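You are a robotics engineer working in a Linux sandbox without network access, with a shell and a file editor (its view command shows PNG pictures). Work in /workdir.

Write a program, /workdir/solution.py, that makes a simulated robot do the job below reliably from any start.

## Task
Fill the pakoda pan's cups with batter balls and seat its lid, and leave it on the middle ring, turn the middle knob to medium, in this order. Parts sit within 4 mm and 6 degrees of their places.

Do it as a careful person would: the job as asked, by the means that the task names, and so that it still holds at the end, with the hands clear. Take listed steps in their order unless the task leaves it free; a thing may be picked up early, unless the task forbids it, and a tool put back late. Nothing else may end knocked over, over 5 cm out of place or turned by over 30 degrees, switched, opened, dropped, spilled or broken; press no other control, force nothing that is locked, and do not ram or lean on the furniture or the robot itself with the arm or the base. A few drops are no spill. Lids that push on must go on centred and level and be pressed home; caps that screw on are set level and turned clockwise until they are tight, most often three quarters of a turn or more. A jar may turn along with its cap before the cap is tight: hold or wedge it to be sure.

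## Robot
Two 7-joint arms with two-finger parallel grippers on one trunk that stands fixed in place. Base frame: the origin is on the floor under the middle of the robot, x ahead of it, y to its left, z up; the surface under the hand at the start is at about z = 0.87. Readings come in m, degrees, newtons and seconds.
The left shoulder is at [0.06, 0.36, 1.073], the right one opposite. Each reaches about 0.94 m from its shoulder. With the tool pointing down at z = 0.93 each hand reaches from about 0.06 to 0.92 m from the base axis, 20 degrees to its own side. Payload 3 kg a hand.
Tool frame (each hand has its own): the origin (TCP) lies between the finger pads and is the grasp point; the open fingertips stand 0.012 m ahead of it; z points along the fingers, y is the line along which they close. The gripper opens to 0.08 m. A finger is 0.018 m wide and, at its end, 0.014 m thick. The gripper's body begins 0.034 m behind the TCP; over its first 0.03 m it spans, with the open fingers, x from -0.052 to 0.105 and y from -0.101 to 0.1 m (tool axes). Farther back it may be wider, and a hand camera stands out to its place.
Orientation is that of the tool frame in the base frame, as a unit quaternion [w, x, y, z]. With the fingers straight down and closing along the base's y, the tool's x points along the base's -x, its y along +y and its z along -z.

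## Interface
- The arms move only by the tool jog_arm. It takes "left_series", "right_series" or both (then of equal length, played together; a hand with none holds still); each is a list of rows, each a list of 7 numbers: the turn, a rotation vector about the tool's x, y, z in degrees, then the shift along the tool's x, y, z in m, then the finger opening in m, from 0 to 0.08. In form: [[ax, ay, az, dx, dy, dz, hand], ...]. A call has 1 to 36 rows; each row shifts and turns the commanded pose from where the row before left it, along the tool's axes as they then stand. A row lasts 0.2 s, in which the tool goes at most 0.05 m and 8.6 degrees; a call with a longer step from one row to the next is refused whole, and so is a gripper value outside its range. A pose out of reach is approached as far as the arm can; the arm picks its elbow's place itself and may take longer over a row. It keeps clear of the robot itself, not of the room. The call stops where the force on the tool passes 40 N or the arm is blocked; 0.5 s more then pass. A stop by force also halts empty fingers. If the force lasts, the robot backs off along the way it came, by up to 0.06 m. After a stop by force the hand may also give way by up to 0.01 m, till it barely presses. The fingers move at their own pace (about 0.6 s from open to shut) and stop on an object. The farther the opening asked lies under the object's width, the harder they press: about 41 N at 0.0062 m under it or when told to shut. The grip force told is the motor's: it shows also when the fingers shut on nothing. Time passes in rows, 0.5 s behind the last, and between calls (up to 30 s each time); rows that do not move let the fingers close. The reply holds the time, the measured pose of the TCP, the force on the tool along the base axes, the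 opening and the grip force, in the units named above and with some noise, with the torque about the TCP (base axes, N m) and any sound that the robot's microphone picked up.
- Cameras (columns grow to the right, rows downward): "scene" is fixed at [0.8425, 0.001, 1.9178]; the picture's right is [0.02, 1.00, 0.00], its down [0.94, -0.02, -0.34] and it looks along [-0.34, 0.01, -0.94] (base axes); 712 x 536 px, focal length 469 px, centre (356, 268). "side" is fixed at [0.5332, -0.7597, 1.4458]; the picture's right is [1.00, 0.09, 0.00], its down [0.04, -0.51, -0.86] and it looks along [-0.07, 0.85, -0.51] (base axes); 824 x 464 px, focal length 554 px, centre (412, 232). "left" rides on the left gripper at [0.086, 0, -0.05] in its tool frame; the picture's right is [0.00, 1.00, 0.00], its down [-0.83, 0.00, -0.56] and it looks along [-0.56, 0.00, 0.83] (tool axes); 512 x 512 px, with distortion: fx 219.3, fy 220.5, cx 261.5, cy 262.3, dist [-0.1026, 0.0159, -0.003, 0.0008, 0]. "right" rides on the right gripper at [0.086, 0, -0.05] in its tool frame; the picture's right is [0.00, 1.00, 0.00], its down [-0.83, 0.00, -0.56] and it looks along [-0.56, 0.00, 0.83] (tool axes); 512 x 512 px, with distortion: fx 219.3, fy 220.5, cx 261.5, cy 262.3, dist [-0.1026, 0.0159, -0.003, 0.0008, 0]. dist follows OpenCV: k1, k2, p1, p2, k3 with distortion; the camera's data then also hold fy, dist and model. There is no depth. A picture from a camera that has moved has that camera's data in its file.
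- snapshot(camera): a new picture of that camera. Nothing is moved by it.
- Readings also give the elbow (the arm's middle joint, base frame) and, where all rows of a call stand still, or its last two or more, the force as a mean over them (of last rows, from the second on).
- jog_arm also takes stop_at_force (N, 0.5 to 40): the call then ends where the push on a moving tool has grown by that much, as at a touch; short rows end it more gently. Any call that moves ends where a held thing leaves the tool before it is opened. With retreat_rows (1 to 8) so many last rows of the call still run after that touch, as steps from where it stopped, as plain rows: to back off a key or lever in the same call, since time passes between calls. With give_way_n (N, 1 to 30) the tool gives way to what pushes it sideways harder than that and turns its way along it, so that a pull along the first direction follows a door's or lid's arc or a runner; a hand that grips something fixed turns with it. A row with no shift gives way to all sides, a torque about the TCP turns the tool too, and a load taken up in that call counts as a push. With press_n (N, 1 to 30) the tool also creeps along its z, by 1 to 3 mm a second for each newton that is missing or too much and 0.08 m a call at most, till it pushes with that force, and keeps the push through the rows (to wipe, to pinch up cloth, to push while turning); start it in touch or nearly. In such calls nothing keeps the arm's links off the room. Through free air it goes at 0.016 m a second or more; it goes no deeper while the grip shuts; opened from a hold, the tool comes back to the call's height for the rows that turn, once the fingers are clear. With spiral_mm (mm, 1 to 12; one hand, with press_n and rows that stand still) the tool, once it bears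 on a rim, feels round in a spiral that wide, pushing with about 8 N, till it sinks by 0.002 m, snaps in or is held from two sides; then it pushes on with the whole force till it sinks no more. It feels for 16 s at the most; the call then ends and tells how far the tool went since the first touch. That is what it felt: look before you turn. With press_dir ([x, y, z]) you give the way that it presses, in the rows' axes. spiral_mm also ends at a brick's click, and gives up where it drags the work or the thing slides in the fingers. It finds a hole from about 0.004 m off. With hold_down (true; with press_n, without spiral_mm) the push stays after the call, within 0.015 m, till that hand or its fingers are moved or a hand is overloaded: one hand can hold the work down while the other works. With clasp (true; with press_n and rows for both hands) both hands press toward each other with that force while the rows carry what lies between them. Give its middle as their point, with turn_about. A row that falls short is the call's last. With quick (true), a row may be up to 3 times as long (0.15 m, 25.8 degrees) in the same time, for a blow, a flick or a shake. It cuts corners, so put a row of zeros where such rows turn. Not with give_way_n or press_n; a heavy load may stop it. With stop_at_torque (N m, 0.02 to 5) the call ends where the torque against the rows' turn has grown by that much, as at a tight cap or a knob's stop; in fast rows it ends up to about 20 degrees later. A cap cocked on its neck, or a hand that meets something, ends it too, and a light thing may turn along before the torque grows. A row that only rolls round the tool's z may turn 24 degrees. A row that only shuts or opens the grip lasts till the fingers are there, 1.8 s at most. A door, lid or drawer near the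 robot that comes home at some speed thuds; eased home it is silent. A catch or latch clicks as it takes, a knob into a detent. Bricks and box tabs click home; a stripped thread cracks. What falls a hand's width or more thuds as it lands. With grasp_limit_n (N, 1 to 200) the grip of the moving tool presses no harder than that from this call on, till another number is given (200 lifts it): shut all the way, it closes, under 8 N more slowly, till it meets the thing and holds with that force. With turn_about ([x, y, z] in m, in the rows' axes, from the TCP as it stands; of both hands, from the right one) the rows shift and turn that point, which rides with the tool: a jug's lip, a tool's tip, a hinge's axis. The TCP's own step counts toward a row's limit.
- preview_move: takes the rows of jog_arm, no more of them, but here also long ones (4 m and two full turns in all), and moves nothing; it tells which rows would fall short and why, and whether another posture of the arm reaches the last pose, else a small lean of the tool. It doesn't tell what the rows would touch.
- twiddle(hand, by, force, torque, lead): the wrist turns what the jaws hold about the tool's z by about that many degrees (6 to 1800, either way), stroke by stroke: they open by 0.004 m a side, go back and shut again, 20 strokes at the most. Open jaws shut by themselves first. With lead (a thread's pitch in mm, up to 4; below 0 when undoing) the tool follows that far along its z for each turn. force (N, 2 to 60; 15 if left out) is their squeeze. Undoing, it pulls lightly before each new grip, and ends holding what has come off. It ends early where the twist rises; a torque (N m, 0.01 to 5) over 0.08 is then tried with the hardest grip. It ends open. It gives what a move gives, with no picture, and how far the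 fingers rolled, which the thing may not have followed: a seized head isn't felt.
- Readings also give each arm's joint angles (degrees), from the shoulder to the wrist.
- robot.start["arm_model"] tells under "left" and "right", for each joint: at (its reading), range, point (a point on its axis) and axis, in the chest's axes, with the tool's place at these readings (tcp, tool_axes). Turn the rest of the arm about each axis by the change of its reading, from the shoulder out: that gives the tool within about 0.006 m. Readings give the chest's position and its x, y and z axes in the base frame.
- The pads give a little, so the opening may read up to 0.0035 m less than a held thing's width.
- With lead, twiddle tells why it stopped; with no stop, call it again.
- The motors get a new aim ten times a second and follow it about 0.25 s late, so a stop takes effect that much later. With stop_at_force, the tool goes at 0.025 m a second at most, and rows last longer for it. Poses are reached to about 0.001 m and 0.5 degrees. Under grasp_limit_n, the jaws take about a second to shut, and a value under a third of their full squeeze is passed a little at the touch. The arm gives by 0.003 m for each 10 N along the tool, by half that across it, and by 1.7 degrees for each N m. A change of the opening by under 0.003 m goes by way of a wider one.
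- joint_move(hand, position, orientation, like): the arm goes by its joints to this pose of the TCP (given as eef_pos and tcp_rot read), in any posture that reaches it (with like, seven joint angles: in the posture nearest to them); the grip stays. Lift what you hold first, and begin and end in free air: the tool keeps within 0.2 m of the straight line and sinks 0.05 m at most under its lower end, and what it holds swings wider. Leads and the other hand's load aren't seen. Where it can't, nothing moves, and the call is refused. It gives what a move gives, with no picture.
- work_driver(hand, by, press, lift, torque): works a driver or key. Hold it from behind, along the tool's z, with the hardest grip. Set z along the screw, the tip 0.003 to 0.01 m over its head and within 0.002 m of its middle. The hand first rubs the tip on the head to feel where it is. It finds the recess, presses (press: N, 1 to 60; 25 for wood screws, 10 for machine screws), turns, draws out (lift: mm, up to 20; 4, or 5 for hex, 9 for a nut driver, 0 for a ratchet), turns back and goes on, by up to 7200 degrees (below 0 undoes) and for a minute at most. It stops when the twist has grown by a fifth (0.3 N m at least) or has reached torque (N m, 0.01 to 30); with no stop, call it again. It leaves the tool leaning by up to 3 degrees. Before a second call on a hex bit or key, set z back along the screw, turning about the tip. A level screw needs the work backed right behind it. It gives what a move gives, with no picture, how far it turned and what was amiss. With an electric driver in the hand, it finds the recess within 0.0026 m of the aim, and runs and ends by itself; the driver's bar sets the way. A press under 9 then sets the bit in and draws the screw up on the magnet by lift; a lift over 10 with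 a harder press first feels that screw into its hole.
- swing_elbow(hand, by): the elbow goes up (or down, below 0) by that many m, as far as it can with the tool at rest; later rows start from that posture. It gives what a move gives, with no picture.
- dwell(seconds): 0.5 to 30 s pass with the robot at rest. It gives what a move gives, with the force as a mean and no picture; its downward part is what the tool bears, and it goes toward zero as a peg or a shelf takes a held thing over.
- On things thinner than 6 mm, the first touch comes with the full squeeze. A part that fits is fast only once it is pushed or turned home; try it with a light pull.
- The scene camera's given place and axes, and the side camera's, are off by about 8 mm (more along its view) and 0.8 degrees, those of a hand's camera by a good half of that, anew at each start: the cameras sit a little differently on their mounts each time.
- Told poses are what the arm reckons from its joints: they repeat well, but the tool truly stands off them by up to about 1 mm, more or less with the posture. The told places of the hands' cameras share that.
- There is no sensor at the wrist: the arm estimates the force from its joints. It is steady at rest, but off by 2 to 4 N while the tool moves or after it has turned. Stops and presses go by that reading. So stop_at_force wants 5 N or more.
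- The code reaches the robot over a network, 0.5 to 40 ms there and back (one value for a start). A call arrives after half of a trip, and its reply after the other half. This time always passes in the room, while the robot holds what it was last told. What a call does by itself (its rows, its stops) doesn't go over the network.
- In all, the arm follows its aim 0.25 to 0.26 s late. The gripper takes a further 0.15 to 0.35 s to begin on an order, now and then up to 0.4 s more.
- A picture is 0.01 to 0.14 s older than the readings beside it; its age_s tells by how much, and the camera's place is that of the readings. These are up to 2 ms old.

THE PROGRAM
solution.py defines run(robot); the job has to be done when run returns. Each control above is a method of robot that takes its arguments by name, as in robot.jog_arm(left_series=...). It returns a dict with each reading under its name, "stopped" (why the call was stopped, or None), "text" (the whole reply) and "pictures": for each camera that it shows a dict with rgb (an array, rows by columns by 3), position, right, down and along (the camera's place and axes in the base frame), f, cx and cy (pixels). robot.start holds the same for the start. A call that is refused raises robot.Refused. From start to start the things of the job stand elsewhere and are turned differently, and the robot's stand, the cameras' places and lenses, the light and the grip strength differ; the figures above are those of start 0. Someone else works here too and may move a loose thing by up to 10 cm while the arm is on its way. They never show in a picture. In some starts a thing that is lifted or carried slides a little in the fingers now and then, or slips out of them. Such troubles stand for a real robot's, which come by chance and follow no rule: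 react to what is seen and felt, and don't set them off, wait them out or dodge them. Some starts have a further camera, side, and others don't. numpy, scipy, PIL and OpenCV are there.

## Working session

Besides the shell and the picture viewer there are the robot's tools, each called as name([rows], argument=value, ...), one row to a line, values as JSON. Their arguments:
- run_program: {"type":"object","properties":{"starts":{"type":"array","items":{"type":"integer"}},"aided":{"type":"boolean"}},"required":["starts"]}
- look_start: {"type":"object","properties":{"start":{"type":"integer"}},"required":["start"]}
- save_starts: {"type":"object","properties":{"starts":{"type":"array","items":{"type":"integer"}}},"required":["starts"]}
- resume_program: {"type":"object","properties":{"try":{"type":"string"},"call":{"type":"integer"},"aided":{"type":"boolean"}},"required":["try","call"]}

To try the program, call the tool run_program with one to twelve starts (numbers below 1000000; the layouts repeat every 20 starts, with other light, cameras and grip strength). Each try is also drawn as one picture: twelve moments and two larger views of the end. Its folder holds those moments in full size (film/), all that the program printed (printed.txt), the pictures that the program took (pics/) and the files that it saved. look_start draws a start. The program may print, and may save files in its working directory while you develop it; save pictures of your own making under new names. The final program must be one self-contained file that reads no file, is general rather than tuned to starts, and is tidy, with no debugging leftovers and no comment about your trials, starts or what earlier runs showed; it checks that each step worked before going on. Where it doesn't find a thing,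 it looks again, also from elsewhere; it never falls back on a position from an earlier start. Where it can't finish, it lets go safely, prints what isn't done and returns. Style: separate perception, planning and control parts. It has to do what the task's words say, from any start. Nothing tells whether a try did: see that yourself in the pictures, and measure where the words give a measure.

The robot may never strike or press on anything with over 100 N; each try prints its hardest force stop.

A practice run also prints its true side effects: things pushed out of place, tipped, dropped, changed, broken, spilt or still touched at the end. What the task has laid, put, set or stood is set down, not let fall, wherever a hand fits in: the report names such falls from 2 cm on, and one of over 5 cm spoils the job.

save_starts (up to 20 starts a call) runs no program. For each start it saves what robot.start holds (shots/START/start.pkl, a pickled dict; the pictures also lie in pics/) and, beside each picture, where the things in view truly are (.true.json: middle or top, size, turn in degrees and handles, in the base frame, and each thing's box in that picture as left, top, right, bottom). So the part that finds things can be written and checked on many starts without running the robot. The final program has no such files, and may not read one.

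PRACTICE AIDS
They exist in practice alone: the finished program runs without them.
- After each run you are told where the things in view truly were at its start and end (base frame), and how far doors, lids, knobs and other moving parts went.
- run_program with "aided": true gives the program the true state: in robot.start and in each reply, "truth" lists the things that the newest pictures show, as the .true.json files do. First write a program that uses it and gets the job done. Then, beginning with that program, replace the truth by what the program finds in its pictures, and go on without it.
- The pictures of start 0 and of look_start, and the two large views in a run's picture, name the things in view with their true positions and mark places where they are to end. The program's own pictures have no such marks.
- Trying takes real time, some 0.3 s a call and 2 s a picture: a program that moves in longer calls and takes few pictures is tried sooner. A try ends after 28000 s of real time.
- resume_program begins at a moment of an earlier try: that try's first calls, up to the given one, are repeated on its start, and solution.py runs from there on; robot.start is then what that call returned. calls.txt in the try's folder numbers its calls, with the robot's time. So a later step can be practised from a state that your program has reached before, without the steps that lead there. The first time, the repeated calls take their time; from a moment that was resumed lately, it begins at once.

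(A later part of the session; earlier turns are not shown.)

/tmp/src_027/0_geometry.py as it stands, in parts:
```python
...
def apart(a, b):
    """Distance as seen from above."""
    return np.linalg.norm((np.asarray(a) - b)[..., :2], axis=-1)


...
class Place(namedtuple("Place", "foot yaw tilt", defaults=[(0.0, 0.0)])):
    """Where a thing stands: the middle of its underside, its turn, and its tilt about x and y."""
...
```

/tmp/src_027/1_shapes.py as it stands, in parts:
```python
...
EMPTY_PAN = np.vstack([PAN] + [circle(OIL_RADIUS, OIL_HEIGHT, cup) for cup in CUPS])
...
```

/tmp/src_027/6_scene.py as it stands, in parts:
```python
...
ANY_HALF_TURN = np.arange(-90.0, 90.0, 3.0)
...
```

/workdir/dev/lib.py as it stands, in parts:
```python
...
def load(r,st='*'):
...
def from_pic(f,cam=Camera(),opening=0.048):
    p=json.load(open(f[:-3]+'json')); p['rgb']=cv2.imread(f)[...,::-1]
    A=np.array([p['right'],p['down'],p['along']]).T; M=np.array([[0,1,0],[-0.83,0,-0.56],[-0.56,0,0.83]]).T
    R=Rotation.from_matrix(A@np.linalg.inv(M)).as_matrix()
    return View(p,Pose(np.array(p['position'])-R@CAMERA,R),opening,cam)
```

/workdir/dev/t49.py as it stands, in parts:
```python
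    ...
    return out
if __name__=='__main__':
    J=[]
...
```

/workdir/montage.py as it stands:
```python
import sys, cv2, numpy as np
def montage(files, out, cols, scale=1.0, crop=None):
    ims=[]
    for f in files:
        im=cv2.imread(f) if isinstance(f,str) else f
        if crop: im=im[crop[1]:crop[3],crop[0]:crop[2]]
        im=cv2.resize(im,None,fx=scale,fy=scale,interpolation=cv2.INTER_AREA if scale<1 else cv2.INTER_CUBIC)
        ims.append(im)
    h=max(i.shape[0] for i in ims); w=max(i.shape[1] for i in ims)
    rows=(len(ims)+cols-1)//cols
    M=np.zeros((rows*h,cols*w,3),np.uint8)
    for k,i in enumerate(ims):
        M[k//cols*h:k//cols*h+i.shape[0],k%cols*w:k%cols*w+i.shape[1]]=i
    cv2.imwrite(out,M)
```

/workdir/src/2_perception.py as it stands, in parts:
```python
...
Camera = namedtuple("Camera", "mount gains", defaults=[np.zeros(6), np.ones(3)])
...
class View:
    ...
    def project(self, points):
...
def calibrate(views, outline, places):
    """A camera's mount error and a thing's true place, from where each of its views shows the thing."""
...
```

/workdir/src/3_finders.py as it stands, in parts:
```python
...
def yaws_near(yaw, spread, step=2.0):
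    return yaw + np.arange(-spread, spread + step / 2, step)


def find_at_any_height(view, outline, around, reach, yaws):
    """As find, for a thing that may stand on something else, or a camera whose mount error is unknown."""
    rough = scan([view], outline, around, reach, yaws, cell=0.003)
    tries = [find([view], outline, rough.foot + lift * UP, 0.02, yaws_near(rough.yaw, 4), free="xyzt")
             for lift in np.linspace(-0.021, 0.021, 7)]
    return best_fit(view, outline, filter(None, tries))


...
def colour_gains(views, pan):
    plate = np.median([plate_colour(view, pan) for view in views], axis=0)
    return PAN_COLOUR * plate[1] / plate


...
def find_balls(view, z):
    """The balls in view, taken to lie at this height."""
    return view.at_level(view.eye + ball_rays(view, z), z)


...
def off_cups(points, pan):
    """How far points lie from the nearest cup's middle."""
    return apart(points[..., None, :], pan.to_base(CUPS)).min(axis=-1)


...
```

run_program(starts=[303,403,404,406,408,409,411,413,415,419,401,420])

```text
start 303: the program ran to its end; ended at 366 s after 182 calls; force stops 0; side effects: none; picture: runs/028_start303/film.png
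truly, at the start (base frame, m): middle ring top [0.894, 0.054, 0.916], turned -90.0 degrees; pakoda pan middle [0.457, 0.115, 0.888], turned -90.0 degrees; batter ball middle [0.422, -0.07, 0.888], turned -90.0 degrees; batter ball middle [0.549, -0.072, 0.888], turned 120.0 degrees; batter ball middle [0.367, -0.057, 0.888], turned 147.0 degrees; batter ball middle [0.459, -0.135, 0.888], turned 69.0 degrees; batter ball middle [0.491, -0.051, 0.888], turned -166.0 degrees; batter ball middle [0.395, -0.218, 0.888], turned 63.0 degrees; batter ball middle [0.391, -0.129, 0.888], turned -173.0 degrees; glass lid middle [0.455, 0.37, 0.904], turned -90.0 degrees; middle knob middle [0.638, -0.156, 0.904], turned to 0.0 degrees (shut 0.0, open 160.0); pakoda middle [0.738, 0.294, 0.933], turned 82.0 degrees; pakoda middle [0.748, 0.248, 0.933], turned 43.0 degrees; back right knob middle [0.638, -0.234, 0.904], turned to 0.0 degrees (shut 0.0, open 160.0); front right knob middle [0.638, -0.312, 0.904], turned to 0.0 degrees (shut 0.0, open 160.0); frying pan middle [0.754, 0.224, 0.948], turned -114.0 degrees
truly, at the end (base frame, m): middle ring top [0.894, 0.054, 0.916], turned -90.0 degrees; pakoda pan middle [0.893, 0.055, 0.93], turned -109.0 degrees; batter ball middle [0.946, 0.066, 0.935], turned -103.0 degrees; batter ball middle [0.857, 0.097, 0.935], turned 69.0 degrees; batter ball middle [0.909, 0.108, 0.935], turned -140.0 degrees; batter ball middle [0.839, 0.045, 0.935], turned 60.0 degrees; batter ball middle [0.89, 0.056, 0.935], turned -130.0 degrees; batter ball middle [0.928, 0.012, 0.935], turned -76.0 degrees; batter ball middle [0.872, 0.003, 0.935], turned -123.0 degrees; glass lid middle [0.893, 0.054, 0.967], turned -109.0 degrees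; middle knob middle [0.638, -0.156, 0.904], turned to 129.9 degrees (shut 0.0, open 160.0); paper towel middle [0.465, -0.57, 0.87], its own corners [[0.358, -0.489, 0.871], [0.384, -0.677, 0.87], [0.572, -0.651, 0.87], [0.546, -0.463, 0.87]], 100% lying open; front right knob middle [0.638, -0.312, 0.904], turned to 0.0 degrees (shut 0.0, open 160.0)
truly, parts that move: middle knob turns from 0 (shut) to 160 (open) degrees: 0 at the start, 0 to 129.9 on the way, 129.9 at the end; back right knob turns from 0 (shut) to 160 (open) degrees: 0 at the start, 0 to 0 on the way, 0 at the end; front right knob turns from 0 (shut) to 160 (open) degrees: 0 at the start, 0 to 0 on the way, 0 at the end; front left knob turns from 0 (shut) to 160 (open) degrees: 160 at the start, 160 to 160 on the way, 160 at the end; back left knob turns from 0 (shut) to 160 (open) degrees: 0 at the start, 0 to 0 on the way, 0 at the end

start 403: the program ran to its end; ended at 348 s after 175 calls; force stops 0; side effects: none; picture: runs/028_start403/film.png
truly, at the start (base frame, m): middle ring top [0.894, 0.054, 0.916], turned -90.0 degrees; pakoda pan middle [0.457, 0.115, 0.888], turned -90.0 degrees; batter ball middle [0.422, -0.07, 0.888], turned -90.0 degrees; batter ball middle [0.549, -0.072, 0.888], turned 120.0 degrees; batter ball middle [0.367, -0.057, 0.888], turned 147.0 degrees; batter ball middle [0.459, -0.135, 0.888], turned 69.0 degrees; batter ball middle [0.491, -0.051, 0.888], turned -166.0 degrees; batter ball middle [0.395, -0.218, 0.888], turned 63.0 degrees; batter ball middle [0.391, -0.129, 0.888], turned -173.0 degrees; glass lid middle [0.455, 0.37, 0.904], turned -90.0 degrees; middle knob middle [0.638, -0.156, 0.904], turned to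 0.0 degrees (shut 0.0, open 160.0); front right knob middle [0.638, -0.312, 0.904], turned to 0.0 degrees (shut 0.0, open 160.0); back right knob middle [0.638, -0.234, 0.904], turned to 0.0 degrees (shut 0.0, open 160.0); pakoda middle [0.738, 0.294, 0.933], turned 82.0 degrees; pakoda middle [0.748, 0.248, 0.933], turned 43.0 degrees; frying pan middle [0.754, 0.224, 0.948], turned -114.0 degrees
truly, at the end (base frame, m): middle ring top [0.894, 0.054, 0.916], turned -90.0 degrees; pakoda pan middle [0.895, 0.054, 0.93], turned -114.0 degrees; batter ball middle [0.948, 0.059, 0.935], turned -108.0 degrees; batter ball middle [0.863, 0.1, 0.935], turned 66.0 degrees; batter ball middle [0.917, 0.105, 0.935], turned -147.0 degrees; batter ball middle [0.841, 0.048, 0.935], turned 56.0 degrees; batter ball middle [0.894, 0.054, 0.935], turned -135.0 degrees; batter ball middle [0.929, 0.009, 0.935], turned -56.0 degrees; batter ball middle [0.873, 0.003, 0.935], turned -127.0 degrees; glass lid middle [0.894, 0.054, 0.967], turned -113.0 degrees; middle knob middle [0.638, -0.156, 0.904], turned to 129.5 degrees (shut 0.0, open 160.0); paper towel middle [0.465, -0.57, 0.87], its own corners [[0.358, -0.489, 0.871], [0.384, -0.677, 0.87], [0.572, -0.651, 0.87], [0.546, -0.463, 0.87]], 100% lying open; front right knob middle [0.638, -0.312, 0.904], turned to 0.0 degrees (shut 0.0, open 160.0)
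truly, parts that move: middle knob turns from 0 (shut) to 160 (open) degrees: 0 at the start, 0 to 129.5 on the way, 129.5 at the end; front right knob turns from 0 (shut) to 160 (open) degrees: 0 at the start, 0 to 0 on the way, 0 at the end; back right knob turns from 0 (shut) to 160 (open) degrees: 0 at the start, 0 to 0 on the way, 0 at the end; front left knob turns from 0 (shut) to 160 (open) degrees: 160 at the start, 160 to 160 on the way, 160 at the end; back left knob turns from 0 (shut) to 160 (open) degrees: 0 at the start, 0 to 0 on the way, 0 at the end

start 404: the program ran to its end; ended at 357 s after 175 calls; force stops 0; side effects: none; picture: runs/028_start404/film.png
truly, at the start (base frame, m): middle ring top [0.894, 0.054, 0.916], turned -90.0 degrees; pakoda pan middle [0.451, 0.056, 0.888], turned -90.0 degrees; batter ball middle [0.414, -0.129, 0.888], turned -90.0 degrees; batter ball middle [0.486, -0.13, 0.888], turned -37.0 degrees; batter ball middle [0.381, -0.326, 0.884], turned -6.0 degrees; batter ball middle [0.363, -0.137, 0.888], turned 2.0 degrees; batter ball middle [0.381, -0.192, 0.888], turned -97.0 degrees; batter ball middle [0.465, -0.327, 0.884], turned -8.0 degrees; batter ball middle [0.553, -0.336, 0.884], turned 128.0 degrees; glass lid middle [0.453, 0.311, 0.904], turned -90.0 degrees; middle knob middle [0.638, -0.156, 0.904], turned to 0.0 degrees (shut 0.0, open 160.0); back right knob middle [0.638, -0.234, 0.904], turned to 0.0 degrees (shut 0.0, open 160.0); front right knob middle [0.638, -0.312, 0.904], turned to 0.0 degrees (shut 0.0, open 160.0); back left knob middle [0.638, -0.078, 0.904], turned to 0.0 degrees (shut 0.0, open 160.0); pakoda middle [0.748, 0.248, 0.933], turned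 43.0 degrees; pakoda middle [0.738, 0.294, 0.933], turned 82.0 degrees
truly, at the end (base frame, m): middle ring top [0.894, 0.054, 0.916], turned -90.0 degrees; pakoda pan middle [0.892, 0.054, 0.93], turned -110.0 degrees; batter ball middle [0.891, 0.054, 0.935], turned -104.0 degrees; batter ball middle [0.948, 0.063, 0.935], turned -19.0 degrees; batter ball middle [0.871, 0.0, 0.935], turned -27.0 degrees; batter ball middle [0.912, 0.107, 0.935], turned 89.0 degrees; batter ball middle [0.854, 0.098, 0.935], turned -167.0 degrees; batter ball middle [0.835, 0.045, 0.935], turned -89.0 degrees; batter ball middle [0.927, 0.011, 0.935], turned -11.0 degrees; glass lid middle [0.892, 0.054, 0.967], turned -110.0 degrees; middle knob middle [0.638, -0.156, 0.904], turned to 129.9 degrees (shut 0.0, open 160.0); paper towel middle [0.465, -0.57, 0.87], its own corners [[0.358, -0.489, 0.871], [0.384, -0.677, 0.87], [0.572, -0.651, 0.87], [0.546, -0.463, 0.87]], 100% lying open; front right knob middle [0.638, -0.312, 0.904], turned to 0.0 degrees (shut 0.0, open 160.0)
truly, parts that move: middle knob turns from 0 (shut) to 160 (open) degrees: 0 at the start, 0 to 129.9 on the way, 129.9 at the end; back right knob turns from 0 (shut) to 160 (open) degrees: 0 at the start, 0 to 0 on the way, 0 at the end; front right knob turns from 0 (shut) to 160 (open) degrees: 0 at the start, 0 to 0 on the way, 0 at the end; back left knob turns from 0 (shut) to 160 (open) degrees: 0 at the start, 0 to 0 on the way, 0 at the end; front left knob turns from 0 (shut) to 160 (open) degrees: 160 at the start, 160 to 160 on the way, 160 at the end

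start 406: the program ran to its end; ended at 369 s after 187 calls; force stops 0; side effects: none; picture: runs/028_start406/film.png
truly, at the start (base frame, m): middle ring top [0.844, -0.046, 0.916], turned -90.0 degrees; pakoda pan middle [0.408, -0.039, 0.888], turned -91.0 degrees; batter ball middle [0.37, -0.223, 0.888], turned -91.0 degrees; batter ball middle [0.48, -0.234, 0.888], turned 29.0 degrees; batter ball middle [0.351, -0.282, 0.888], turned -30.0 degrees; batter ball middle [0.311, -0.367, 0.888], turned -168.0 degrees; batter ball middle [0.498, -0.359, 0.888], turned 94.0 degrees; batter ball middle [0.498, -0.292, 0.888], turned -97.0 degrees; batter ball middle [0.404, -0.349, 0.888], turned -133.0 degrees; glass lid middle [0.412, 0.216, 0.904], turned -91.0 degrees; middle knob middle [0.588, -0.256, 0.904], turned to 0.0 degrees (shut 0.0, open 160.0); front right knob middle [0.588, -0.412, 0.904], turned to 0.0 degrees (shut 0.0, open 160.0); back right knob middle [0.588, -0.334, 0.904], turned to 0.0 degrees (shut 0.0, open 160.0); small burner cap middle [0.733, -0.308, 0.906], turned -90.0 degrees; pakoda middle [0.698, 0.148, 0.933], turned 43.0 degrees; back left knob middle [0.588, -0.178, 0.904], turned to 0.0 degrees (shut 0.0, open 160.0)
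truly, at the end (base frame, m): middle ring top [0.844, -0.046, 0.916], turned -90.0 degrees; pakoda pan middle [0.843, -0.045, 0.93], turned -89.0 degrees; batter ball middle [0.846, -0.102, 0.935], turned 45.0 degrees; batter ball middle [0.894, -0.015, 0.935], turned 80.0 degrees; batter ball middle [0.843, -0.046, 0.935], turned -18.0 degrees; batter ball middle [0.893, -0.069, 0.935], turned 141.0 degrees; batter ball middle [0.796, -0.074, 0.935], turned 125.0 degrees; batter ball middle [0.794, -0.017, 0.935], turned -127.0 degrees; batter ball middle [0.841, 0.01, 0.935], turned -88.0 degrees; glass lid middle [0.843, -0.045, 0.967], turned -89.0 degrees; middle knob middle [0.588, -0.256, 0.904], turned to 129.0 degrees (shut 0.0, open 160.0); front right knob middle [0.588, -0.412, 0.904], turned to 0.0 degrees (shut 0.0, open 160.0); paper towel middle [0.415, -0.67, 0.87], its own corners [[0.308, -0.589, 0.871], [0.334, -0.777, 0.87], [0.522, -0.751, 0.87], [0.496, -0.563, 0.87]], 100% lying open; back right knob middle [0.588, -0.334, 0.904], turned to 0.0 degrees (shut 0.0, open 160.0); batter bowl middle [0.68, 0.655, 0.911], turned -90.0 degrees
truly, parts that move: middle knob turns from 0 (shut) to 160 (open) degrees: 0 at the start, 0 to 129 on the way, 129 at the end; front right knob turns from 0 (shut) to 160 (open) degrees: 0 at the start, 0 to 0 on the way, 0 at the end; back right knob turns from 0 (shut) to 160 (open) degrees: 0 at the start, 0 to 0 on the way, 0 at the end; back left knob turns from 0 (shut) to 160 (open) degrees: 0 at the start, 0 to 0 on the way, 0 at the end; front left knob turns from 0 (shut) to 160 (open) degrees: 160 at the start, 160 to 160 on the way, 160 at the end

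start 408: the program ran to its end; ended at 335 s after 167 calls; force stops 0; side effects: none; picture: runs/028_start408/film.png
truly, at the start (base frame, m): middle ring top [0.794, 0.154, 0.916], turned -90.0 degrees; pakoda pan middle [0.359, 0.198, 0.888], turned -89.0 degrees; batter ball middle [0.326, 0.013, 0.888], turned -89.0 degrees; batter ball middle [0.277, 0.038, 0.888], turned -3.0 degrees; batter ball middle [0.408, -0.105, 0.888], turned -132.0 degrees; batter ball middle [0.414, -0.238, 0.884], turned 73.0 degrees; batter ball middle [0.394, 0.001, 0.888], turned -121.0 degrees; batter ball middle [0.274, -0.138, 0.888], turned -91.0 degrees; batter ball middle [0.345, -0.135, 0.888], turned 10.0 degrees; glass lid middle [0.355, 0.453, 0.904], turned -89.0 degrees; middle knob middle [0.538, -0.056, 0.904], turned to 0.0 degrees (shut 0.0, open 160.0); pakoda middle [0.648, 0.348, 0.933], turned 43.0 degrees; frying pan middle [0.654, 0.324, 0.948], turned -114.0 degrees; pakoda middle [0.638, 0.394, 0.933], turned 82.0 degrees; pakoda middle [0.684, 0.376, 0.932], turned 129.0 degrees; pakoda middle [0.662, 0.436, 0.932], turned -27.0 degrees
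truly, at the end (base frame, m): middle ring top [0.794, 0.154, 0.916], turned -90.0 degrees; pakoda pan middle [0.793, 0.153, 0.93], turned -95.0 degrees; batter ball middle [0.842, 0.177, 0.935], turned -84.0 degrees; batter ball middle [0.793, 0.154, 0.935], turned 15.0 degrees; batter ball middle [0.747, 0.188, 0.935], turned 174.0 degrees; batter ball middle [0.84, 0.122, 0.935], turned 19.0 degrees; batter ball middle [0.797, 0.208, 0.935], turned -56.0 degrees; batter ball middle [0.788, 0.097, 0.935], turned -45.0 degrees; batter ball middle [0.741, 0.128, 0.935], turned -64.0 degrees; glass lid middle [0.794, 0.154, 0.967], turned -95.0 degrees; middle knob middle [0.538, -0.056, 0.904], turned to 128.3 degrees (shut 0.0, open 160.0); paper towel middle [0.365, -0.47, 0.87], its own corners [[0.258, -0.389, 0.871], [0.284, -0.577, 0.87], [0.472, -0.551, 0.87], [0.446, -0.363, 0.87]], 100% lying open; large steel plate middle [0.64, -0.45, 0.882], turned -90.0 degrees; pakoda middle [0.662, 0.436, 0.932], turned -27.0 degrees; pakoda middle [0.638, 0.394, 0.933], turned 82.0 degrees; front right knob middle [0.538, -0.212, 0.904], turned to 0.0 degrees (shut 0.0, open 160.0)
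truly, parts that move: middle knob turns from 0 (shut) to 160 (open) degrees: 0 at the start, 0 to 128.3 on the way, 128.3 at the end; front left knob turns from 0 (shut) to 160 (open) degrees: 160 at the start, 160 to 160 on the way, 160 at the end; back left knob turns from 0 (shut) to 160 (open) degrees: 0 at the start, 0 to 0 on the way, 0 at the end; back right knob turns from 0 (shut) to 160 (open) degrees: 0 at the start, 0 to 0 on the way, 0 at the end; front right knob turns from 0 (shut) to 160 (open) degrees: 0 at the start, 0 to 0 on the way, 0 at the end

start 409: the program ran to its end; ended at 351 s after 174 calls; force stops 0; side effects: none; picture: runs/028_start409/film.png
truly, at the start (base frame, m): middle ring top [0.794, 0.004, 0.916], turned -90.0 degrees; pakoda pan middle [0.356, 0.014, 0.888], turned -89.0 degrees; batter ball middle [0.325, -0.172, 0.888], turned -89.0 degrees; batter ball middle [0.444, -0.169, 0.888], turned 138.0 degrees; batter ball middle [0.292, -0.238, 0.888], turned 17.0 degrees; batter ball middle [0.354, -0.281, 0.888], turned -170.0 degrees; batter ball middle [0.289, -0.388, 0.884], turned -105.0 degrees; batter ball middle [0.402, -0.366, 0.884], turned -10.0 degrees; batter ball middle [0.455, -0.299, 0.888], turned -23.0 degrees; glass lid middle [0.351, 0.269, 0.904], turned -89.0 degrees; middle knob middle [0.538, -0.206, 0.904], turned to 0.0 degrees (shut 0.0, open 160.0); pakoda middle [0.648, 0.198, 0.933], turned 43.0 degrees; frying pan middle [0.654, 0.174, 0.948], turned -114.0 degrees; pakoda middle [0.638, 0.244, 0.933], turned 82.0 degrees; pakoda middle [0.684, 0.226, 0.932], turned 129.0 degrees; pakoda middle [0.734, 0.21, 0.932], turned -42.0 degrees
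truly, at the end (base frame, m): middle ring top [0.794, 0.004, 0.916], turned -90.0 degrees; pakoda pan middle [0.795, 0.006, 0.93], turned -90.0 degrees; batter ball middle [0.792, 0.004, 0.935], turned -80.0 degrees; batter ball middle [0.842, 0.037, 0.935], turned 162.0 degrees; batter ball middle [0.794, 0.063, 0.935], turned 86.0 degrees; batter ball middle [0.746, 0.036, 0.935], turned 140.0 degrees; batter ball middle [0.845, -0.019, 0.935], turned 95.0 degrees; batter ball middle [0.795, -0.052, 0.935], turned -10.0 degrees; batter ball middle [0.746, -0.023, 0.935], turned 8.0 degrees; glass lid middle [0.794, 0.006, 0.967], turned -90.0 degrees; middle knob middle [0.538, -0.206, 0.904], turned to 129.3 degrees (shut 0.0, open 160.0); front right knob middle [0.538, -0.362, 0.904], turned to 0.0 degrees (shut 0.0, open 160.0); paper towel middle [0.365, -0.62, 0.87], its own corners [[0.258, -0.539, 0.871], [0.284, -0.727, 0.87], [0.472, -0.701, 0.87], [0.446, -0.513, 0.87]], 100% lying open; back right knob middle [0.538, -0.284, 0.904], turned to 0.0 degrees (shut 0.0, open 160.0); large steel plate middle [0.64, -0.6, 0.882], turned -90.0 degrees; batter bowl middle [0.63, 0.705, 0.911], turned -90.0 degrees
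truly, parts that move: middle knob turns from 0 (shut) to 160 (open) degrees: 0 at the start, 0 to 129.3 on the way, 129.3 at the end; front right knob turns from 0 (shut) to 160 (open) degrees: 0 at the start, 0 to 0 on the way, 0 at the end; front left knob turns from 0 (shut) to 160 (open) degrees: 160 at the start, 160 to 160 on the way, 160 at the end; back left knob turns from 0 (shut) to 160 (open) degrees: 0 at the start, 0 to 0 on the way, 0 at the end; back right knob turns from 0 (shut) to 160 (open) degrees: 0 at the start, 0 to 0 on the way, 0 at the end

start 411: the program ran to its end; ended at 349 s after 174 calls; force stops 0; side effects: none; picture: runs/028_start411/film.png
truly, at the start (base frame, m): middle ring top [0.794, 0.054, 0.916], turned -90.0 degrees; pakoda pan middle [0.343, 0.08, 0.888], turned -91.0 degrees; batter ball middle [0.305, -0.105, 0.888], turned -91.0 degrees; batter ball middle [0.411, -0.116, 0.888], turned 85.0 degrees; batter ball middle [0.255, -0.185, 0.888], turned 4.0 degrees; batter ball middle [0.258, -0.33, 0.884], turned -14.0 degrees; batter ball middle [0.457, -0.339, 0.884], turned -7.0 degrees; batter ball middle [0.371, -0.209, 0.888], turned -36.0 degrees; batter ball middle [0.327, -0.327, 0.884], turned -167.0 degrees; glass lid middle [0.347, 0.335, 0.904], turned -91.0 degrees; middle knob middle [0.538, -0.156, 0.904], turned to 0.0 degrees (shut 0.0, open 160.0); back right knob middle [0.538, -0.234, 0.904], turned to 0.0 degrees (shut 0.0, open 160.0); front right knob middle [0.538, -0.312, 0.904], turned to 0.0 degrees (shut 0.0, open 160.0); front left knob middle [0.538, 0.0, 0.904], turned to 160.0 degrees (shut 0.0, open 160.0); small burner cap middle [0.683, -0.208, 0.906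], turned -90.0 degrees; pakoda middle [0.648, 0.248, 0.933], turned 43.0 degrees
truly, at the end (base frame, m): middle ring top [0.794, 0.054, 0.916], turned -90.0 degrees; pakoda pan middle [0.794, 0.054, 0.93], turned -90.0 degrees; batter ball middle [0.793, 0.055, 0.935], turned -84.0 degrees; batter ball middle [0.843, 0.083, 0.935], turned 95.0 degrees; batter ball middle [0.795, 0.111, 0.935], turned 92.0 degrees; batter ball middle [0.794, -0.002, 0.935], turned 51.0 degrees; batter ball middle [0.84, 0.026, 0.935], turned -86.0 degrees; batter ball middle [0.743, 0.082, 0.935], turned -82.0 degrees; batter ball middle [0.746, 0.026, 0.935], turned 161.0 degrees; glass lid middle [0.793, 0.054, 0.967], turned -90.0 degrees; middle knob middle [0.538, -0.156, 0.904], turned to 128.1 degrees (shut 0.0, open 160.0); paper towel middle [0.365, -0.57, 0.87], its own corners [[0.258, -0.489, 0.871], [0.284, -0.677, 0.87], [0.472, -0.651, 0.87], [0.446, -0.463, 0.87]], 100% lying open; front right knob middle [0.538, -0.312, 0.904], turned to 0.0 degrees (shut 0.0, open 160.0); large steel plate middle [0.64, -0.55, 0.882], turned -90.0 degrees; pakoda middle [0.662, 0.336, 0.932], turned -27.0 degrees; pakoda middle [0.638, 0.294, 0.933], turned 82.0 degrees
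truly, parts that move: middle knob turns from 0 (shut) to 160 (open) degrees: 0 at the start, 0 to 128.1 on the way, 128.1 at the end; back right knob turns from 0 (shut) to 160 (open) degrees: 0 at the start, 0 to 0 on the way, 0 at the end; front right knob turns from 0 (shut) to 160 (open) degrees: 0 at the start, 0 to 0 on the way, 0 at the end; front left knob turns from 0 (shut) to 160 (open) degrees: 160 at the start, 160 to 160 on the way, 160 at the end; back left knob turns from 0 (shut) to 160 (open) degrees: 0 at the start, 0 to 0 on the way, 0 at the end

start 413: the program ran to its end; ended at 347 s after 175 calls; force stops 0; side effects: none; picture: runs/028_start413/film.png
truly, at the start (base frame, m): middle ring top [0.844, 0.054, 0.916], turned -90.0 degrees; pakoda pan middle [0.416, 0.103, 0.888], turned -90.0 degrees; batter ball middle [0.379, -0.082, 0.888], turned -90.0 degrees; batter ball middle [0.32, -0.068, 0.888], turned -104.0 degrees; batter ball middle [0.5, -0.128, 0.888], turned 94.0 degrees; batter ball middle [0.402, -0.236, 0.888], turned 4.0 degrees; batter ball middle [0.465, -0.225, 0.888], turned -167.0 degrees; batter ball middle [0.321, -0.183, 0.888], turned -125.0 degrees; batter ball middle [0.441, -0.067, 0.888], turned 136.0 degrees; glass lid middle [0.401, 0.372, 0.904], turned 86.0 degrees; middle knob middle [0.588, -0.156, 0.904], turned to 0.0 degrees (shut 0.0, open 160.0); pakoda middle [0.698, 0.248, 0.933], turned 43.0 degrees; frying pan middle [0.704, 0.224, 0.948], turned -114.0 degrees; back right knob middle [0.588, -0.234, 0.904], turned to 0.0 degrees (shut 0.0, open 160.0); pakoda middle [0.688, 0.294, 0.933], turned 82.0 degrees; pakoda middle [0.734, 0.276, 0.932], turned 129.0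 degrees
truly, at the end (base frame, m): middle ring top [0.844, 0.054, 0.916], turned -90.0 degrees; pakoda pan middle [0.844, 0.054, 0.93], turned -94.0 degrees; batter ball middle [0.893, 0.078, 0.935], turned -86.0 degrees; batter ball middle [0.848, 0.109, 0.935], turned -19.0 degrees; batter ball middle [0.8, 0.086, 0.935], turned 59.0 degrees; batter ball middle [0.889, 0.024, 0.935], turned -120.0 degrees; batter ball middle [0.839, -0.002, 0.935], turned -152.0 degrees; batter ball middle [0.793, 0.03, 0.935], turned -101.0 degrees; batter ball middle [0.845, 0.056, 0.935], turned -164.0 degrees; glass lid middle [0.842, 0.055, 0.967], turned 82.0 degrees; middle knob middle [0.588, -0.156, 0.904], turned to 129.9 degrees (shut 0.0, open 160.0); paper towel middle [0.415, -0.57, 0.87], its own corners [[0.308, -0.489, 0.871], [0.334, -0.677, 0.87], [0.522, -0.651, 0.87], [0.496, -0.463, 0.87]], 100% lying open; front right knob middle [0.588, -0.312, 0.904], turned to 0.0 degrees (shut 0.0, open 160.0); large steel plate middle [0.69, -0.55, 0.882], turned -90.0 degrees; back right knob middle [0.588, -0.234, 0.904], turned to 0.0 degrees (shut 0.0, open 160.0); pakoda middle [0.712, 0.336, 0.932], turned -27.0 degrees
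truly, parts that move: middle knob turns from 0 (shut) to 160 (open) degrees: 0 at the start, 0 to 129.9 on the way, 129.9 at the end; back right knob turns from 0 (shut) to 160 (open) degrees: 0 at the start, 0 to 0 on the way, 0 at the end; front left knob turns from 0 (shut) to 160 (open) degrees: 160 at the start, 160 to 160 on the way, 160 at the end; back left knob turns from 0 (shut) to 160 (open) degrees: 0 at the start, 0 to 0 on the way, 0 at the end; front right knob turns from 0 (shut) to 160 (open) degrees: 0 at the start, 0 to 0 on the way, 0 at the end

start 415: the program ran to its end; ended at 345 s after 174 calls; force stops 0; side effects: none; picture: runs/028_start415/film.png
truly, at the start (base frame, m): middle ring top [0.794, 0.104, 0.916], turned -90.0 degrees; pakoda pan middle [0.363, 0.145, 0.888], turned -91.0 degrees; batter ball middle [0.325, -0.04, 0.888], turned -91.0 degrees; batter ball middle [0.376, -0.166, 0.888], turned -130.0 degrees; batter ball middle [0.319, -0.095, 0.888], turned -101.0 degrees; batter ball middle [0.26, -0.234, 0.886], turned -176.0 degrees; batter ball middle [0.381, -0.084, 0.888], turned -120.0 degrees; batter ball middle [0.267, -0.159, 0.888], turned -100.0 degrees; batter ball middle [0.349, -0.286, 0.884], turned 120.0 degrees; glass lid middle [0.365, 0.4, 0.904], turned -91.0 degrees; middle knob middle [0.538, -0.106, 0.904], turned to 0.0 degrees (shut 0.0, open 160.0); frying pan middle [0.654, 0.274, 0.948], turned -114.0 degrees; pakoda middle [0.648, 0.298, 0.933], turned 43.0 degrees; pakoda middle [0.638, 0.344, 0.933], turned 82.0 degrees; pakoda middle [0.684, 0.326, 0.932], turned 129.0 degrees; pakoda middle [0.662, 0.386, 0.932], turned -27.0 degrees
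truly, at the end (base frame, m): middle ring top [0.794, 0.104, 0.916], turned -90.0 degrees; pakoda pan middle [0.795, 0.104, 0.93], turned -90.0 degrees; batter ball middle [0.795, 0.104, 0.935], turned -141.0 degrees; batter ball middle [0.746, 0.132, 0.935], turned 154.0 degrees; batter ball middle [0.795, 0.158, 0.935], turned -30.0 degrees; batter ball middle [0.794, 0.049, 0.935], turned -160.0 degrees; batter ball middle [0.842, 0.131, 0.935], turned -110.0 degrees; batter ball middle [0.745, 0.074, 0.935], turned -70.0 degrees; batter ball middle [0.845, 0.075, 0.935], turned 71.0 degrees; glass lid middle [0.795, 0.104, 0.967], turned -91.0 degrees; middle knob middle [0.538, -0.106, 0.904], turned to 130.3 degrees (shut 0.0, open 160.0); paper towel middle [0.365, -0.52, 0.87], its own corners [[0.258, -0.439, 0.871], [0.284, -0.627, 0.87], [0.472, -0.601, 0.87], [0.446, -0.413, 0.87]], 100% lying open; large steel plate middle [0.64, -0.5, 0.882], turned -90.0 degrees; front right knob middle [0.538, -0.262, 0.904], turned to 0.0 degrees (shut 0.0, open 160.0); pakoda middle [0.662, 0.386, 0.932], turned -27.0 degrees; pakoda middle [0.638, 0.344, 0.933], turned 82.0 degrees
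truly, parts that move: middle knob turns from 0 (shut) to 160 (open) degrees: 0 at the start, 0 to 130.3 on the way, 130.3 at the end; front left knob turns from 0 (shut) to 160 (open) degrees: 160 at the start, 160 to 160 on the way, 160 at the end; back left knob turns from 0 (shut) to 160 (open) degrees: 0 at the start, 0 to 0 on the way, 0 at the end; front right knob turns from 0 (shut) to 160 (open) degrees: 0 at the start, 0 to 0 on the way, 0 at the end; back right knob turns from 0 (shut) to 160 (open) degrees: 0 at the start, 0 to 0 on the way, 0 at the end

start 419: the program ran to its end; ended at 415 s after 201 calls; force stops 0; side effects: none; picture: runs/028_start419/film.png
truly, at the start (base frame, m): middle ring top [0.894, 0.104, 0.916], turned -90.0 degrees; pakoda pan middle [0.458, 0.121, 0.888], turned -91.0 degrees; batter ball middle [0.419, -0.063, 0.888], turned -91.0 degrees; batter ball middle [0.391, -0.13, 0.888], turned 19.0 degrees; batter ball middle [0.376, -0.29, 0.884], turned -34.0 degrees; batter ball middle [0.507, -0.2, 0.888], turned 81.0 degrees; batter ball middle [0.467, -0.125, 0.888], turned -71.0 degrees; batter ball middle [0.377, -0.196, 0.888], turned -130.0 degrees; batter ball middle [0.464, -0.283, 0.884], turned -180.0 degrees; glass lid middle [0.462, 0.376, 0.904], turned -91.0 degrees; middle knob middle [0.638, -0.106, 0.904], turned to 0.0 degrees (shut 0.0, open 160.0); front right knob middle [0.638, -0.262, 0.904], turned to 0.0 degrees (shut 0.0, open 160.0); back right knob middle [0.638, -0.184, 0.904], turned to 0.0 degrees (shut 0.0, open 160.0); front left knob middle [0.638, 0.05, 0.904], turned to 160.0 degrees (shut 0.0, open 160.0); long steel tray middle [0.458, 0.121, 0.876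], turned -91.0 degrees; pakoda middle [0.748, 0.298, 0.933], turned 43.0 degrees
truly, at the end (base frame, m): middle ring top [0.894, 0.104, 0.916], turned -90.0 degrees; pakoda pan middle [0.894, 0.104, 0.93], turned -120.0 degrees; batter ball middle [0.892, 0.103, 0.935], turned -112.0 degrees; batter ball middle [0.923, 0.152, 0.935], turned 54.0 degrees; batter ball middle [0.922, 0.058, 0.935], turned -154.0 degrees; batter ball middle [0.865, 0.152, 0.935], turned -44.0 degrees; batter ball middle [0.949, 0.106, 0.935], turned -86.0 degrees; batter ball middle [0.836, 0.104, 0.935], turned -165.0 degrees; batter ball middle [0.866, 0.055, 0.935], turned -78.0 degrees; glass lid middle [0.894, 0.104, 0.967], turned -118.0 degrees; middle knob middle [0.638, -0.106, 0.904], turned to 128.2 degrees (shut 0.0, open 160.0); paper towel middle [0.465, -0.52, 0.87], its own corners [[0.358, -0.439, 0.871], [0.384, -0.627, 0.87], [0.572, -0.601, 0.87], [0.546, -0.413, 0.87]], 100% lying open; front right knob middle [0.638, -0.262, 0.904], turned to 0.0 degrees (shut 0.0, open 160.0)
truly, parts that move: middle knob turns from 0 (shut) to 160 (open) degrees: 0 at the start, 0 to 128.2 on the way, 128.2 at the end; front right knob turns from 0 (shut) to 160 (open) degrees: 0 at the start, 0 to 0 on the way, 0 at the end; back right knob turns from 0 (shut) to 160 (open) degrees: 0 at the start, 0 to 0 on the way, 0 at the end; front left knob turns from 0 (shut) to 160 (open) degrees: 160 at the start, 160 to 160 on the way, 160 at the end; back left knob turns from 0 (shut) to 160 (open) degrees: 0 at the start, 0 to 0 on the way, 0 at the end

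start 401: the program ran to its end; ended at 361 s after 175 calls; force stops 0; side effects: none; picture: runs/028_start401/film.png
truly, at the start (base frame, m): middle ring top [0.894, 0.054, 0.916], turned -90.0 degrees; pakoda pan middle [0.461, 0.067, 0.888], turned -90.0 degrees; batter ball middle [0.426, -0.118, 0.888], turned -90.0 degrees; batter ball middle [0.353, -0.331, 0.884], turned -125.0 degrees; batter ball middle [0.53, -0.272, 0.888], turned 5.0 degrees; batter ball middle [0.411, -0.257, 0.888], turned -88.0 degrees; batter ball middle [0.456, -0.339, 0.884], turned 28.0 degrees; batter ball middle [0.552, -0.127, 0.888], turned 130.0 degrees; batter ball middle [0.464, -0.198, 0.888], turned -74.0 degrees; glass lid middle [0.459, 0.322, 0.904], turned -90.0 degrees; middle knob middle [0.638, -0.156, 0.904], turned to 0.0 degrees (shut 0.0, open 160.0); front right knob middle [0.638, -0.312, 0.904], turned to 0.0 degrees (shut 0.0, open 160.0); back right knob middle [0.638, -0.234, 0.904], turned to 0.0 degrees (shut 0.0, open 160.0); long steel tray middle [0.461, 0.067, 0.876], turned -90.0 degrees; front left knob middle [0.638, 0.0, 0.904], turned to 160.0 degrees (shut 0.0, open 160.0); paper towel middle [0.465, -0.57, 0.87], its own corners [[0.358, -0.489, 0.871], [0.384, -0.677, 0.87], [0.572, -0.651, 0.87], [0.546, -0.463, 0.87]], 100% lying open
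truly, at the end (base frame, m): middle ring top [0.894, 0.054, 0.916], turned -90.0 degrees; pakoda pan middle [0.892, 0.054, 0.93], turned -109.0 degrees; batter ball middle [0.891, 0.054, 0.935], turned -99.0 degrees; batter ball middle [0.928, 0.011, 0.935], turned 120.0 degrees; batter ball middle [0.834, 0.042, 0.935], turned -76.0 degrees; batter ball middle [0.855, 0.096, 0.935], turned 155.0 degrees; batter ball middle [0.875, -0.001, 0.935], turned 33.0 degrees; batter ball middle [0.947, 0.066, 0.935], turned 141.0 degrees; batter ball middle [0.909, 0.106, 0.935], turned -24.0 degrees; glass lid middle [0.892, 0.054, 0.967], turned -109.0 degrees; middle knob middle [0.638, -0.156, 0.904], turned to 128.9 degrees (shut 0.0, open 160.0); paper towel middle [0.465, -0.57, 0.87], its own corners [[0.358, -0.489, 0.871], [0.384, -0.677, 0.87], [0.572, -0.651, 0.87], [0.546, -0.463, 0.87]], 100% lying open; front right knob middle [0.638, -0.312, 0.904], turned to 0.0 degrees (shut 0.0, open 160.0)
truly, parts that move: middle knob turns from 0 (shut) to 160 (open) degrees: 0 at the start, 0 to 128.9 on the way, 128.9 at the end; front right knob turns from 0 (shut) to 160 (open) degrees: 0 at the start, 0 to 0 on the way, 0 at the end; back right knob turns from 0 (shut) to 160 (open) degrees: 0 at the start, 0 to 0 on the way, 0 at the end; front left knob turns from 0 (shut) to 160 (open) degrees: 160 at the start, 160 to 160 on the way, 160 at the end; back left knob turns from 0 (shut) to 160 (open) degrees: 0 at the start, 0 to 0 on the way, 0 at the end; top pan drawer slides from 0 (shut) to 475 (open) mm: 0 at the start, 0 to 0 on the way, 0 at the end

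start 420: the program ran to its end; ended at 421 s after 206 calls; force stops 0; side effects: none; picture: runs/028_start420/film.png
truly, at the start (base frame, m): middle ring top [0.844, 0.104, 0.916], turned -90.0 degrees; pakoda pan middle [0.389, 0.096, 0.888], turned -177.0 degrees; batter ball middle [0.358, -0.072, 0.888], turned -90.0 degrees; batter ball middle [0.303, -0.066, 0.888], turned -137.0 degrees; batter ball middle [0.354, -0.13, 0.888], turned -110.0 degrees; batter ball middle [0.307, -0.196, 0.888], turned -98.0 degrees; batter ball middle [0.466, -0.23, 0.888], turned 107.0 degrees; batter ball middle [0.4, -0.188, 0.888], turned -70.0 degrees; batter ball middle [0.316, -0.288, 0.884], turned 111.0 degrees; glass lid middle [0.381, 0.337, 0.904], turned -153.0 degrees; middle knob middle [0.588, -0.106, 0.904], turned to 0.0 degrees (shut 0.0, open 160.0); front right knob middle [0.588, -0.262, 0.904], turned to 0.0 degrees (shut 0.0, open 160.0); back right knob middle [0.588, -0.184, 0.904], turned to 0.0 degrees (shut 0.0, open 160.0); small burner cap middle [0.733, -0.158, 0.906], turned -90.0 degrees; pakoda middle [0.698, 0.298, 0.933], turned 43.0 degrees; front left knob middle [0.588, 0.05, 0.904], turned to 160.0 degrees (shut 0.0, open 160.0)
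truly, at the end (base frame, m): middle ring top [0.844, 0.104, 0.916], turned -90.0 degrees; pakoda pan middle [0.843, 0.104, 0.93], turned -95.0 degrees; batter ball middle [0.843, 0.104, 0.935], turned -46.0 degrees; batter ball middle [0.894, 0.127, 0.935], turned 36.0 degrees; batter ball middle [0.847, 0.158, 0.935], turned -44.0 degrees; batter ball middle [0.792, 0.081, 0.935], turned 107.0 degrees; batter ball middle [0.839, 0.048, 0.935], turned 102.0 degrees; batter ball middle [0.797, 0.136, 0.935], turned 52.0 degrees; batter ball middle [0.888, 0.073, 0.935], turned -178.0 degrees; glass lid middle [0.843, 0.102, 0.967], turned -71.0 degrees; middle knob middle [0.588, -0.106, 0.904], turned to 128.2 degrees (shut 0.0, open 160.0); paper towel middle [0.415, -0.52, 0.87], its own corners [[0.308, -0.439, 0.871], [0.334, -0.627, 0.87], [0.522, -0.601, 0.87], [0.496, -0.413, 0.87]], 100% lying open; front right knob middle [0.588, -0.262, 0.904], turned to 0.0 degrees (shut 0.0, open 160.0); large steel plate middle [0.69, -0.5, 0.882], turned -90.0 degrees; pakoda middle [0.712, 0.386, 0.932], turned -27.0 degrees; pakoda middle [0.688, 0.344, 0.933], turned 82.0 degrees
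truly, parts that move: middle knob turns from 0 (shut) to 160 (open) degrees: 0 at the start, 0 to 128.2 on the way, 128.2 at the end; front right knob turns from 0 (shut) to 160 (open) degrees: 0 at the start, 0 to 0 on the way, 0 at the end; back right knob turns from 0 (shut) to 160 (open) degrees: 0 at the start, 0 to 0 on the way, 0 at the end; front left knob turns from 0 (shut) to 160 (open) degrees: 160 at the start, 160 to 160 on the way, 160 at the end; back left knob turns from 0 (shut) to 160 (open) degrees: 0 at the start, 0 to 0 on the way, 0 at the end; right hob cupboard door turns from 0 (shut) to 108 (open) degrees: 0 at the start, 0 to 0 on the way, 0 at the end
```

```bash
cd /workdir/dev; cat > t59.py <<'E'
from lib import *
E={303:"894 54|893 55 -109|946 66 857 97 909 108 839 45 890 56 928 12 872 3|893 54",
403:"894 54|895 54 -114|948 59 863 100 917 105 841 48 894 54 929 9 873 3|894 54",
404:"894 54|892 54 -110|891 54 948 63 871 0 912 107 854 98 835 45 927 11|892 54",
406:"844 -46|843 -45 -89|846 -102 894 -15 843 -46 893 -69 796 -74 794 -17 841 10|843 -45",
408:"794 154|793 153 -95|842 177 793 154 747 188 840 122 797 208 788 97 741 128|794 154",
409:"794 4|795 6 -90|792 4 842 37 794 63 746 36 845 -19 795 -52 746 -23|794 6",
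411:"794 54|794 54 -90|793 55 843 83 795 111 794 -2 840 26 743 82 746 26|793 54",
413:"844 54|844 54 -94|893 78 848 109 800 86 889 24 839 -2 793 30 845 56|842 55",
415:"794 104|795 104 -90|795 104 746 132 795 158 794 49 842 131 745 74 845 75|795 104",
419:"894 104|894 104 -120|892 103 923 152 922 58 865 152 949 106 836 104 866 55|894 104",
401:"894 54|892 54 -109|891 54 928 11 834 42 855 96 875 -1 947 66 909 106|892 54",
420:"844 104|843 104 -95|843 104 894 127 847 158 792 81 839 48 797 136 888 73|843 102"}
for k,s in E.items():
    r,p,b,l=[np.array(x.split(),float) for x in s.split('|')]; pan=Place(np.r_[p[:2]/1000,0],p[2]+90)
    print(k,'pan %.1f lid %.1f balls'%(apart(r,p[:2]),apart(l,p[:2])),np.sort(1000*off_cups(np.c_[b.reshape(-1,2)/1000,np.zeros(7)],pan))[::-1].round(1))
for st in (303,406,409,411,415,419,420):
    o=''
    for f in sorted(glob.glob('/workdir/runs/028_start%d/pics/*.json'%st))[12:]:
        z=json.load(open(f))['position'][2]; c='H' if z>1.17 else 'P' if z>1.1025 else 'a' if z>1.06 else 'c' if z>0.995 else 'b'
        o+=c if 'right' in f else c.join('()')
    print(st,o.replace(')(',''))
E
python3 t59.py; grep -v "s jog_arm$\|s snapshot$" ../runs/028_*/calls.txt | grep -v joint_move | head
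```

```text
303 pan 1.4 lid 1.0 balls [3.2 2.9 2.2 2.  1.9 1.2 0.8]
403 pan 1.0 lid 1.0 balls [2.8 1.7 1.1 1.1 1.  0.8 0.8]
404 pan 2.0 lid 0.0 balls [2.3 2.3 2.  1.1 1.  1.  0.9]
406 pan 1.4 lid 0.0 balls [3.3 3.2 2.3 1.4 1.  1.  0.9]
408 pan 1.4 lid 1.4 balls [2.9 1.8 1.8 1.6 1.2 1.  0.2]
409 pan 2.2 lid 1.0 balls [3.6 3.4 3.4 2.1 2.  1.4 1.1]
411 pan 0.0 lid 1.0 balls [2.5 2.5 1.4 1.4 1.1 0.5 0. ]
413 pan 0.0 lid 2.2 balls [2.5 2.2 1.9 1.4 1.1 0.9 0.9]
415 pan 1.0 lid 0.0 balls [2.5 2.  1.8 1.8 1.4 0.5 0. ]
419 pan 0.0 lid 0.0 balls [2.5 2.2 2.2 2.  1.1 1.1 0.5]
401 pan 2.0 lid 0.0 balls [3.3 2.4 1.6 1.3 1.  1.  0.4]
420 pan 1.0 lid 2.0 balls [2.  1.4 0.9 0.7 0.7 0.2 0. ]
303 cccHPHacbacbacbacbPcbacbacbPP(PccPcH)PPPPHccP
406 cccHPHacaacbacbaacbacbaacbaacbacbP(PccPcH)HPHHHccH
409 cccHPHacbacbacbacbacbacbabbPP(PccPcH)HPHHccH
411 cccHPHacbacbacbacbacbacbacbPP(PccPcH)HPHHccH
415 cccHPHacbacbacbacbPcbacbPcbPP(PccPcH)HPHHccH
419 cccHPHacbacbacbacbacbPcaacbPcbPaPa(PccPcH)PPPPHccP
420 cccHPHacbacaacbacbacbacbacbacbPaP(PccPcH)HPPHHHccP
```

View /workdir/runs/028_start419/film.png

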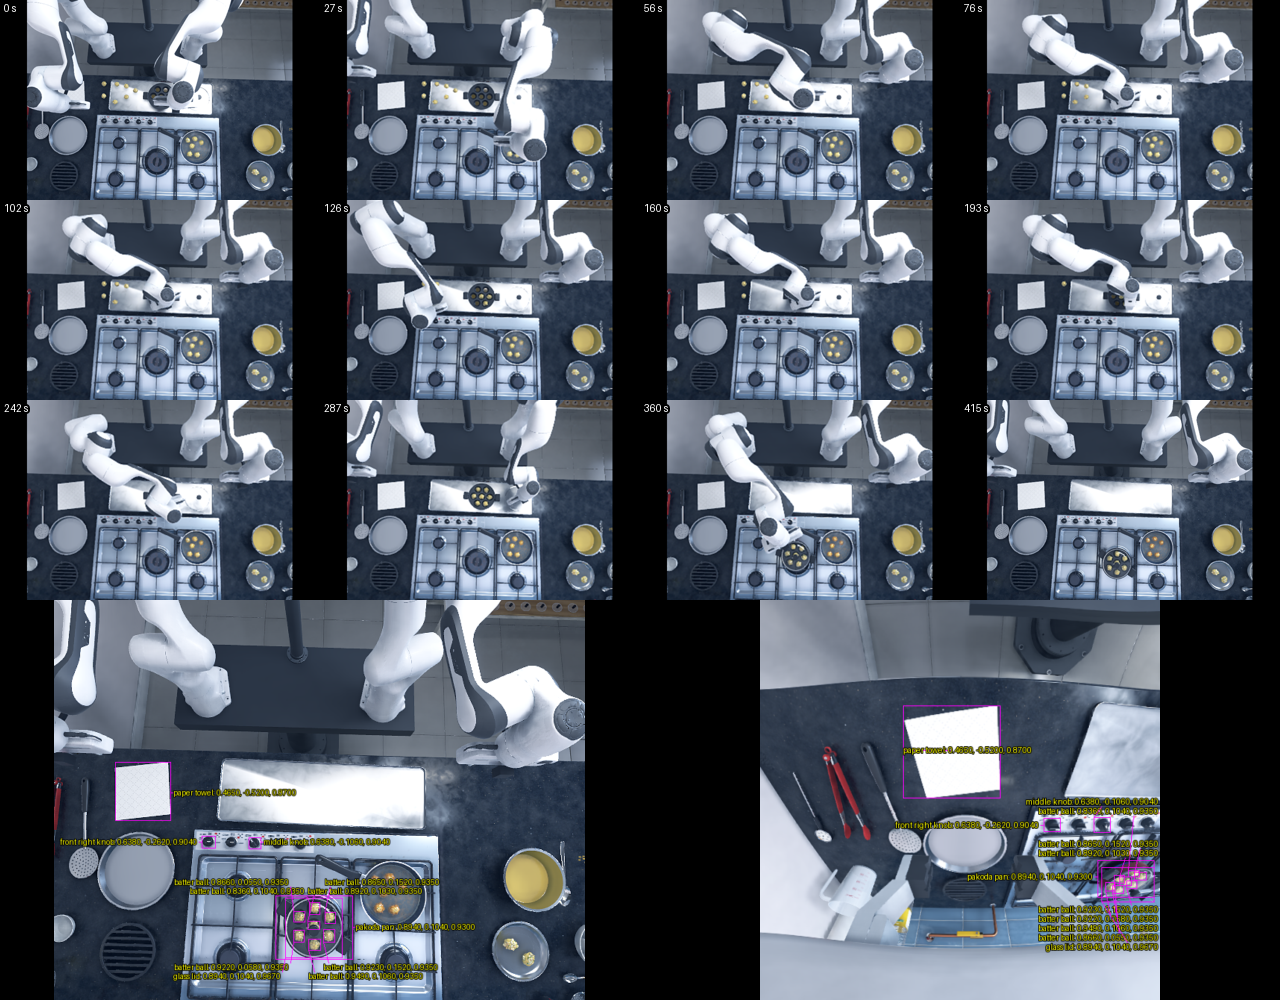

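```bash
cd /workdir/dev; cat > t60.py <<'E'
from lib import *
def camera_of(run,pan):
    F=sorted(glob.glob('/workdir/runs/%s/pics/*right.png'%run))
    vs=[from_pic(f,opening=.08) for f in F[:5]][::-1]; ps=[find_at_any_height(v,EMPTY_PAN,np.array([*pan,.874]),.03,ANY_HALF_TURN) for v in vs[:1]]
    ps+=[find_at_any_height(v,EMPTY_PAN,ps[0].foot,.03,yaws_near(ps[0].yaw,4)) for v in vs[1:]]
    m,p=calibrate(vs,EMPTY_PAN,ps); return Camera(m,colour_gains(vs,p)),F
def show(f,cam):
    v=from_pic(f,cam); im=v.balanced.astype(np.uint8)[...,::-1].copy(); im=cv2.resize(im,None,fx=2,fy=2)
    for test,col in ((is_batter,(255,0,0)),(is_yellow,(0,0,255))):
        cs,_=cv2.findContours(cv2.resize(test(v.balanced).astype(np.uint8),None,fx=2,fy=2,interpolation=0),cv2.RETR_LIST,cv2.CHAIN_APPROX_NONE); cv2.drawContours(im,cs,-1,col,1)
    for b in find_balls(v,.886): cv2.drawMarker(im,tuple((2*v.project(b)).astype(int)),(0,200,0),0,20,2)
    im=cv2.resize(im[212:812,212:812],(440,440),interpolation=cv2.INTER_AREA); cv2.putText(im,f.split('_start')[1],(5,20),0,.6,(0,0,255),2); return im
if __name__=='__main__':
    c,F=camera_of('028_start406',(.408,-.039)); ims=[show(F[i],c) for i in (8,9,10,17)]; print(c.gains)
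    c,F=camera_of('028_start420',(.389,.096)); ims+=[show(F[i],c) for i in (11,12)]; print(c.gains)
    cv2.imwrite('/workdir/v/f406.png',np.vstack([np.hstack(ims[:3]),np.hstack(ims[3:])]))
E
python3 t60.py
```

```text
[1.0042 1.     1.034 ]Traceback (most recent call last):
  File "/workdir/dev/t60.py", line 15, in <module>
    c,F=camera_of('028_start420',(.389,.096)); ims+=[show(F[i],c) for i in (11,12)]; print(c.gains)
        ~~~~~~~~~^^^^^^^^^^^^^^^^^^^^^^^^^^^^
  File "/workdir/dev/t60.py", line 6, in camera_of
    m,p=calibrate(vs,EMPTY_PAN,ps); return Camera(m,colour_gains(vs,p)),F
        ~~~~~~~~~^^^^^^^^^^^^^^^^^
  File "/workdir/src/2_perception.py", line 202, in calibrate
    matches = [match_edges(view, outline, seen, 2) for view, seen in zip(views, places)]
               ~~~~~~~~~~~^^^^^^^^^^^^^^^^^^^^^^^^
  File "/workdir/src/2_perception.py", line 136, in match_edges
    pixels, normals = view.trace(outline, place)
                      ~~~~~~~~~~^^^^^^^^^^^^^^^^
  File "/workdir/src/2_perception.py", line 86, in trace
    pixels = self.project(place.to_base(outline[:, :3]))
                          ^^^^^^^^^^^^^
AttributeError: 'NoneType' object has no attribute 'to_base'
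```

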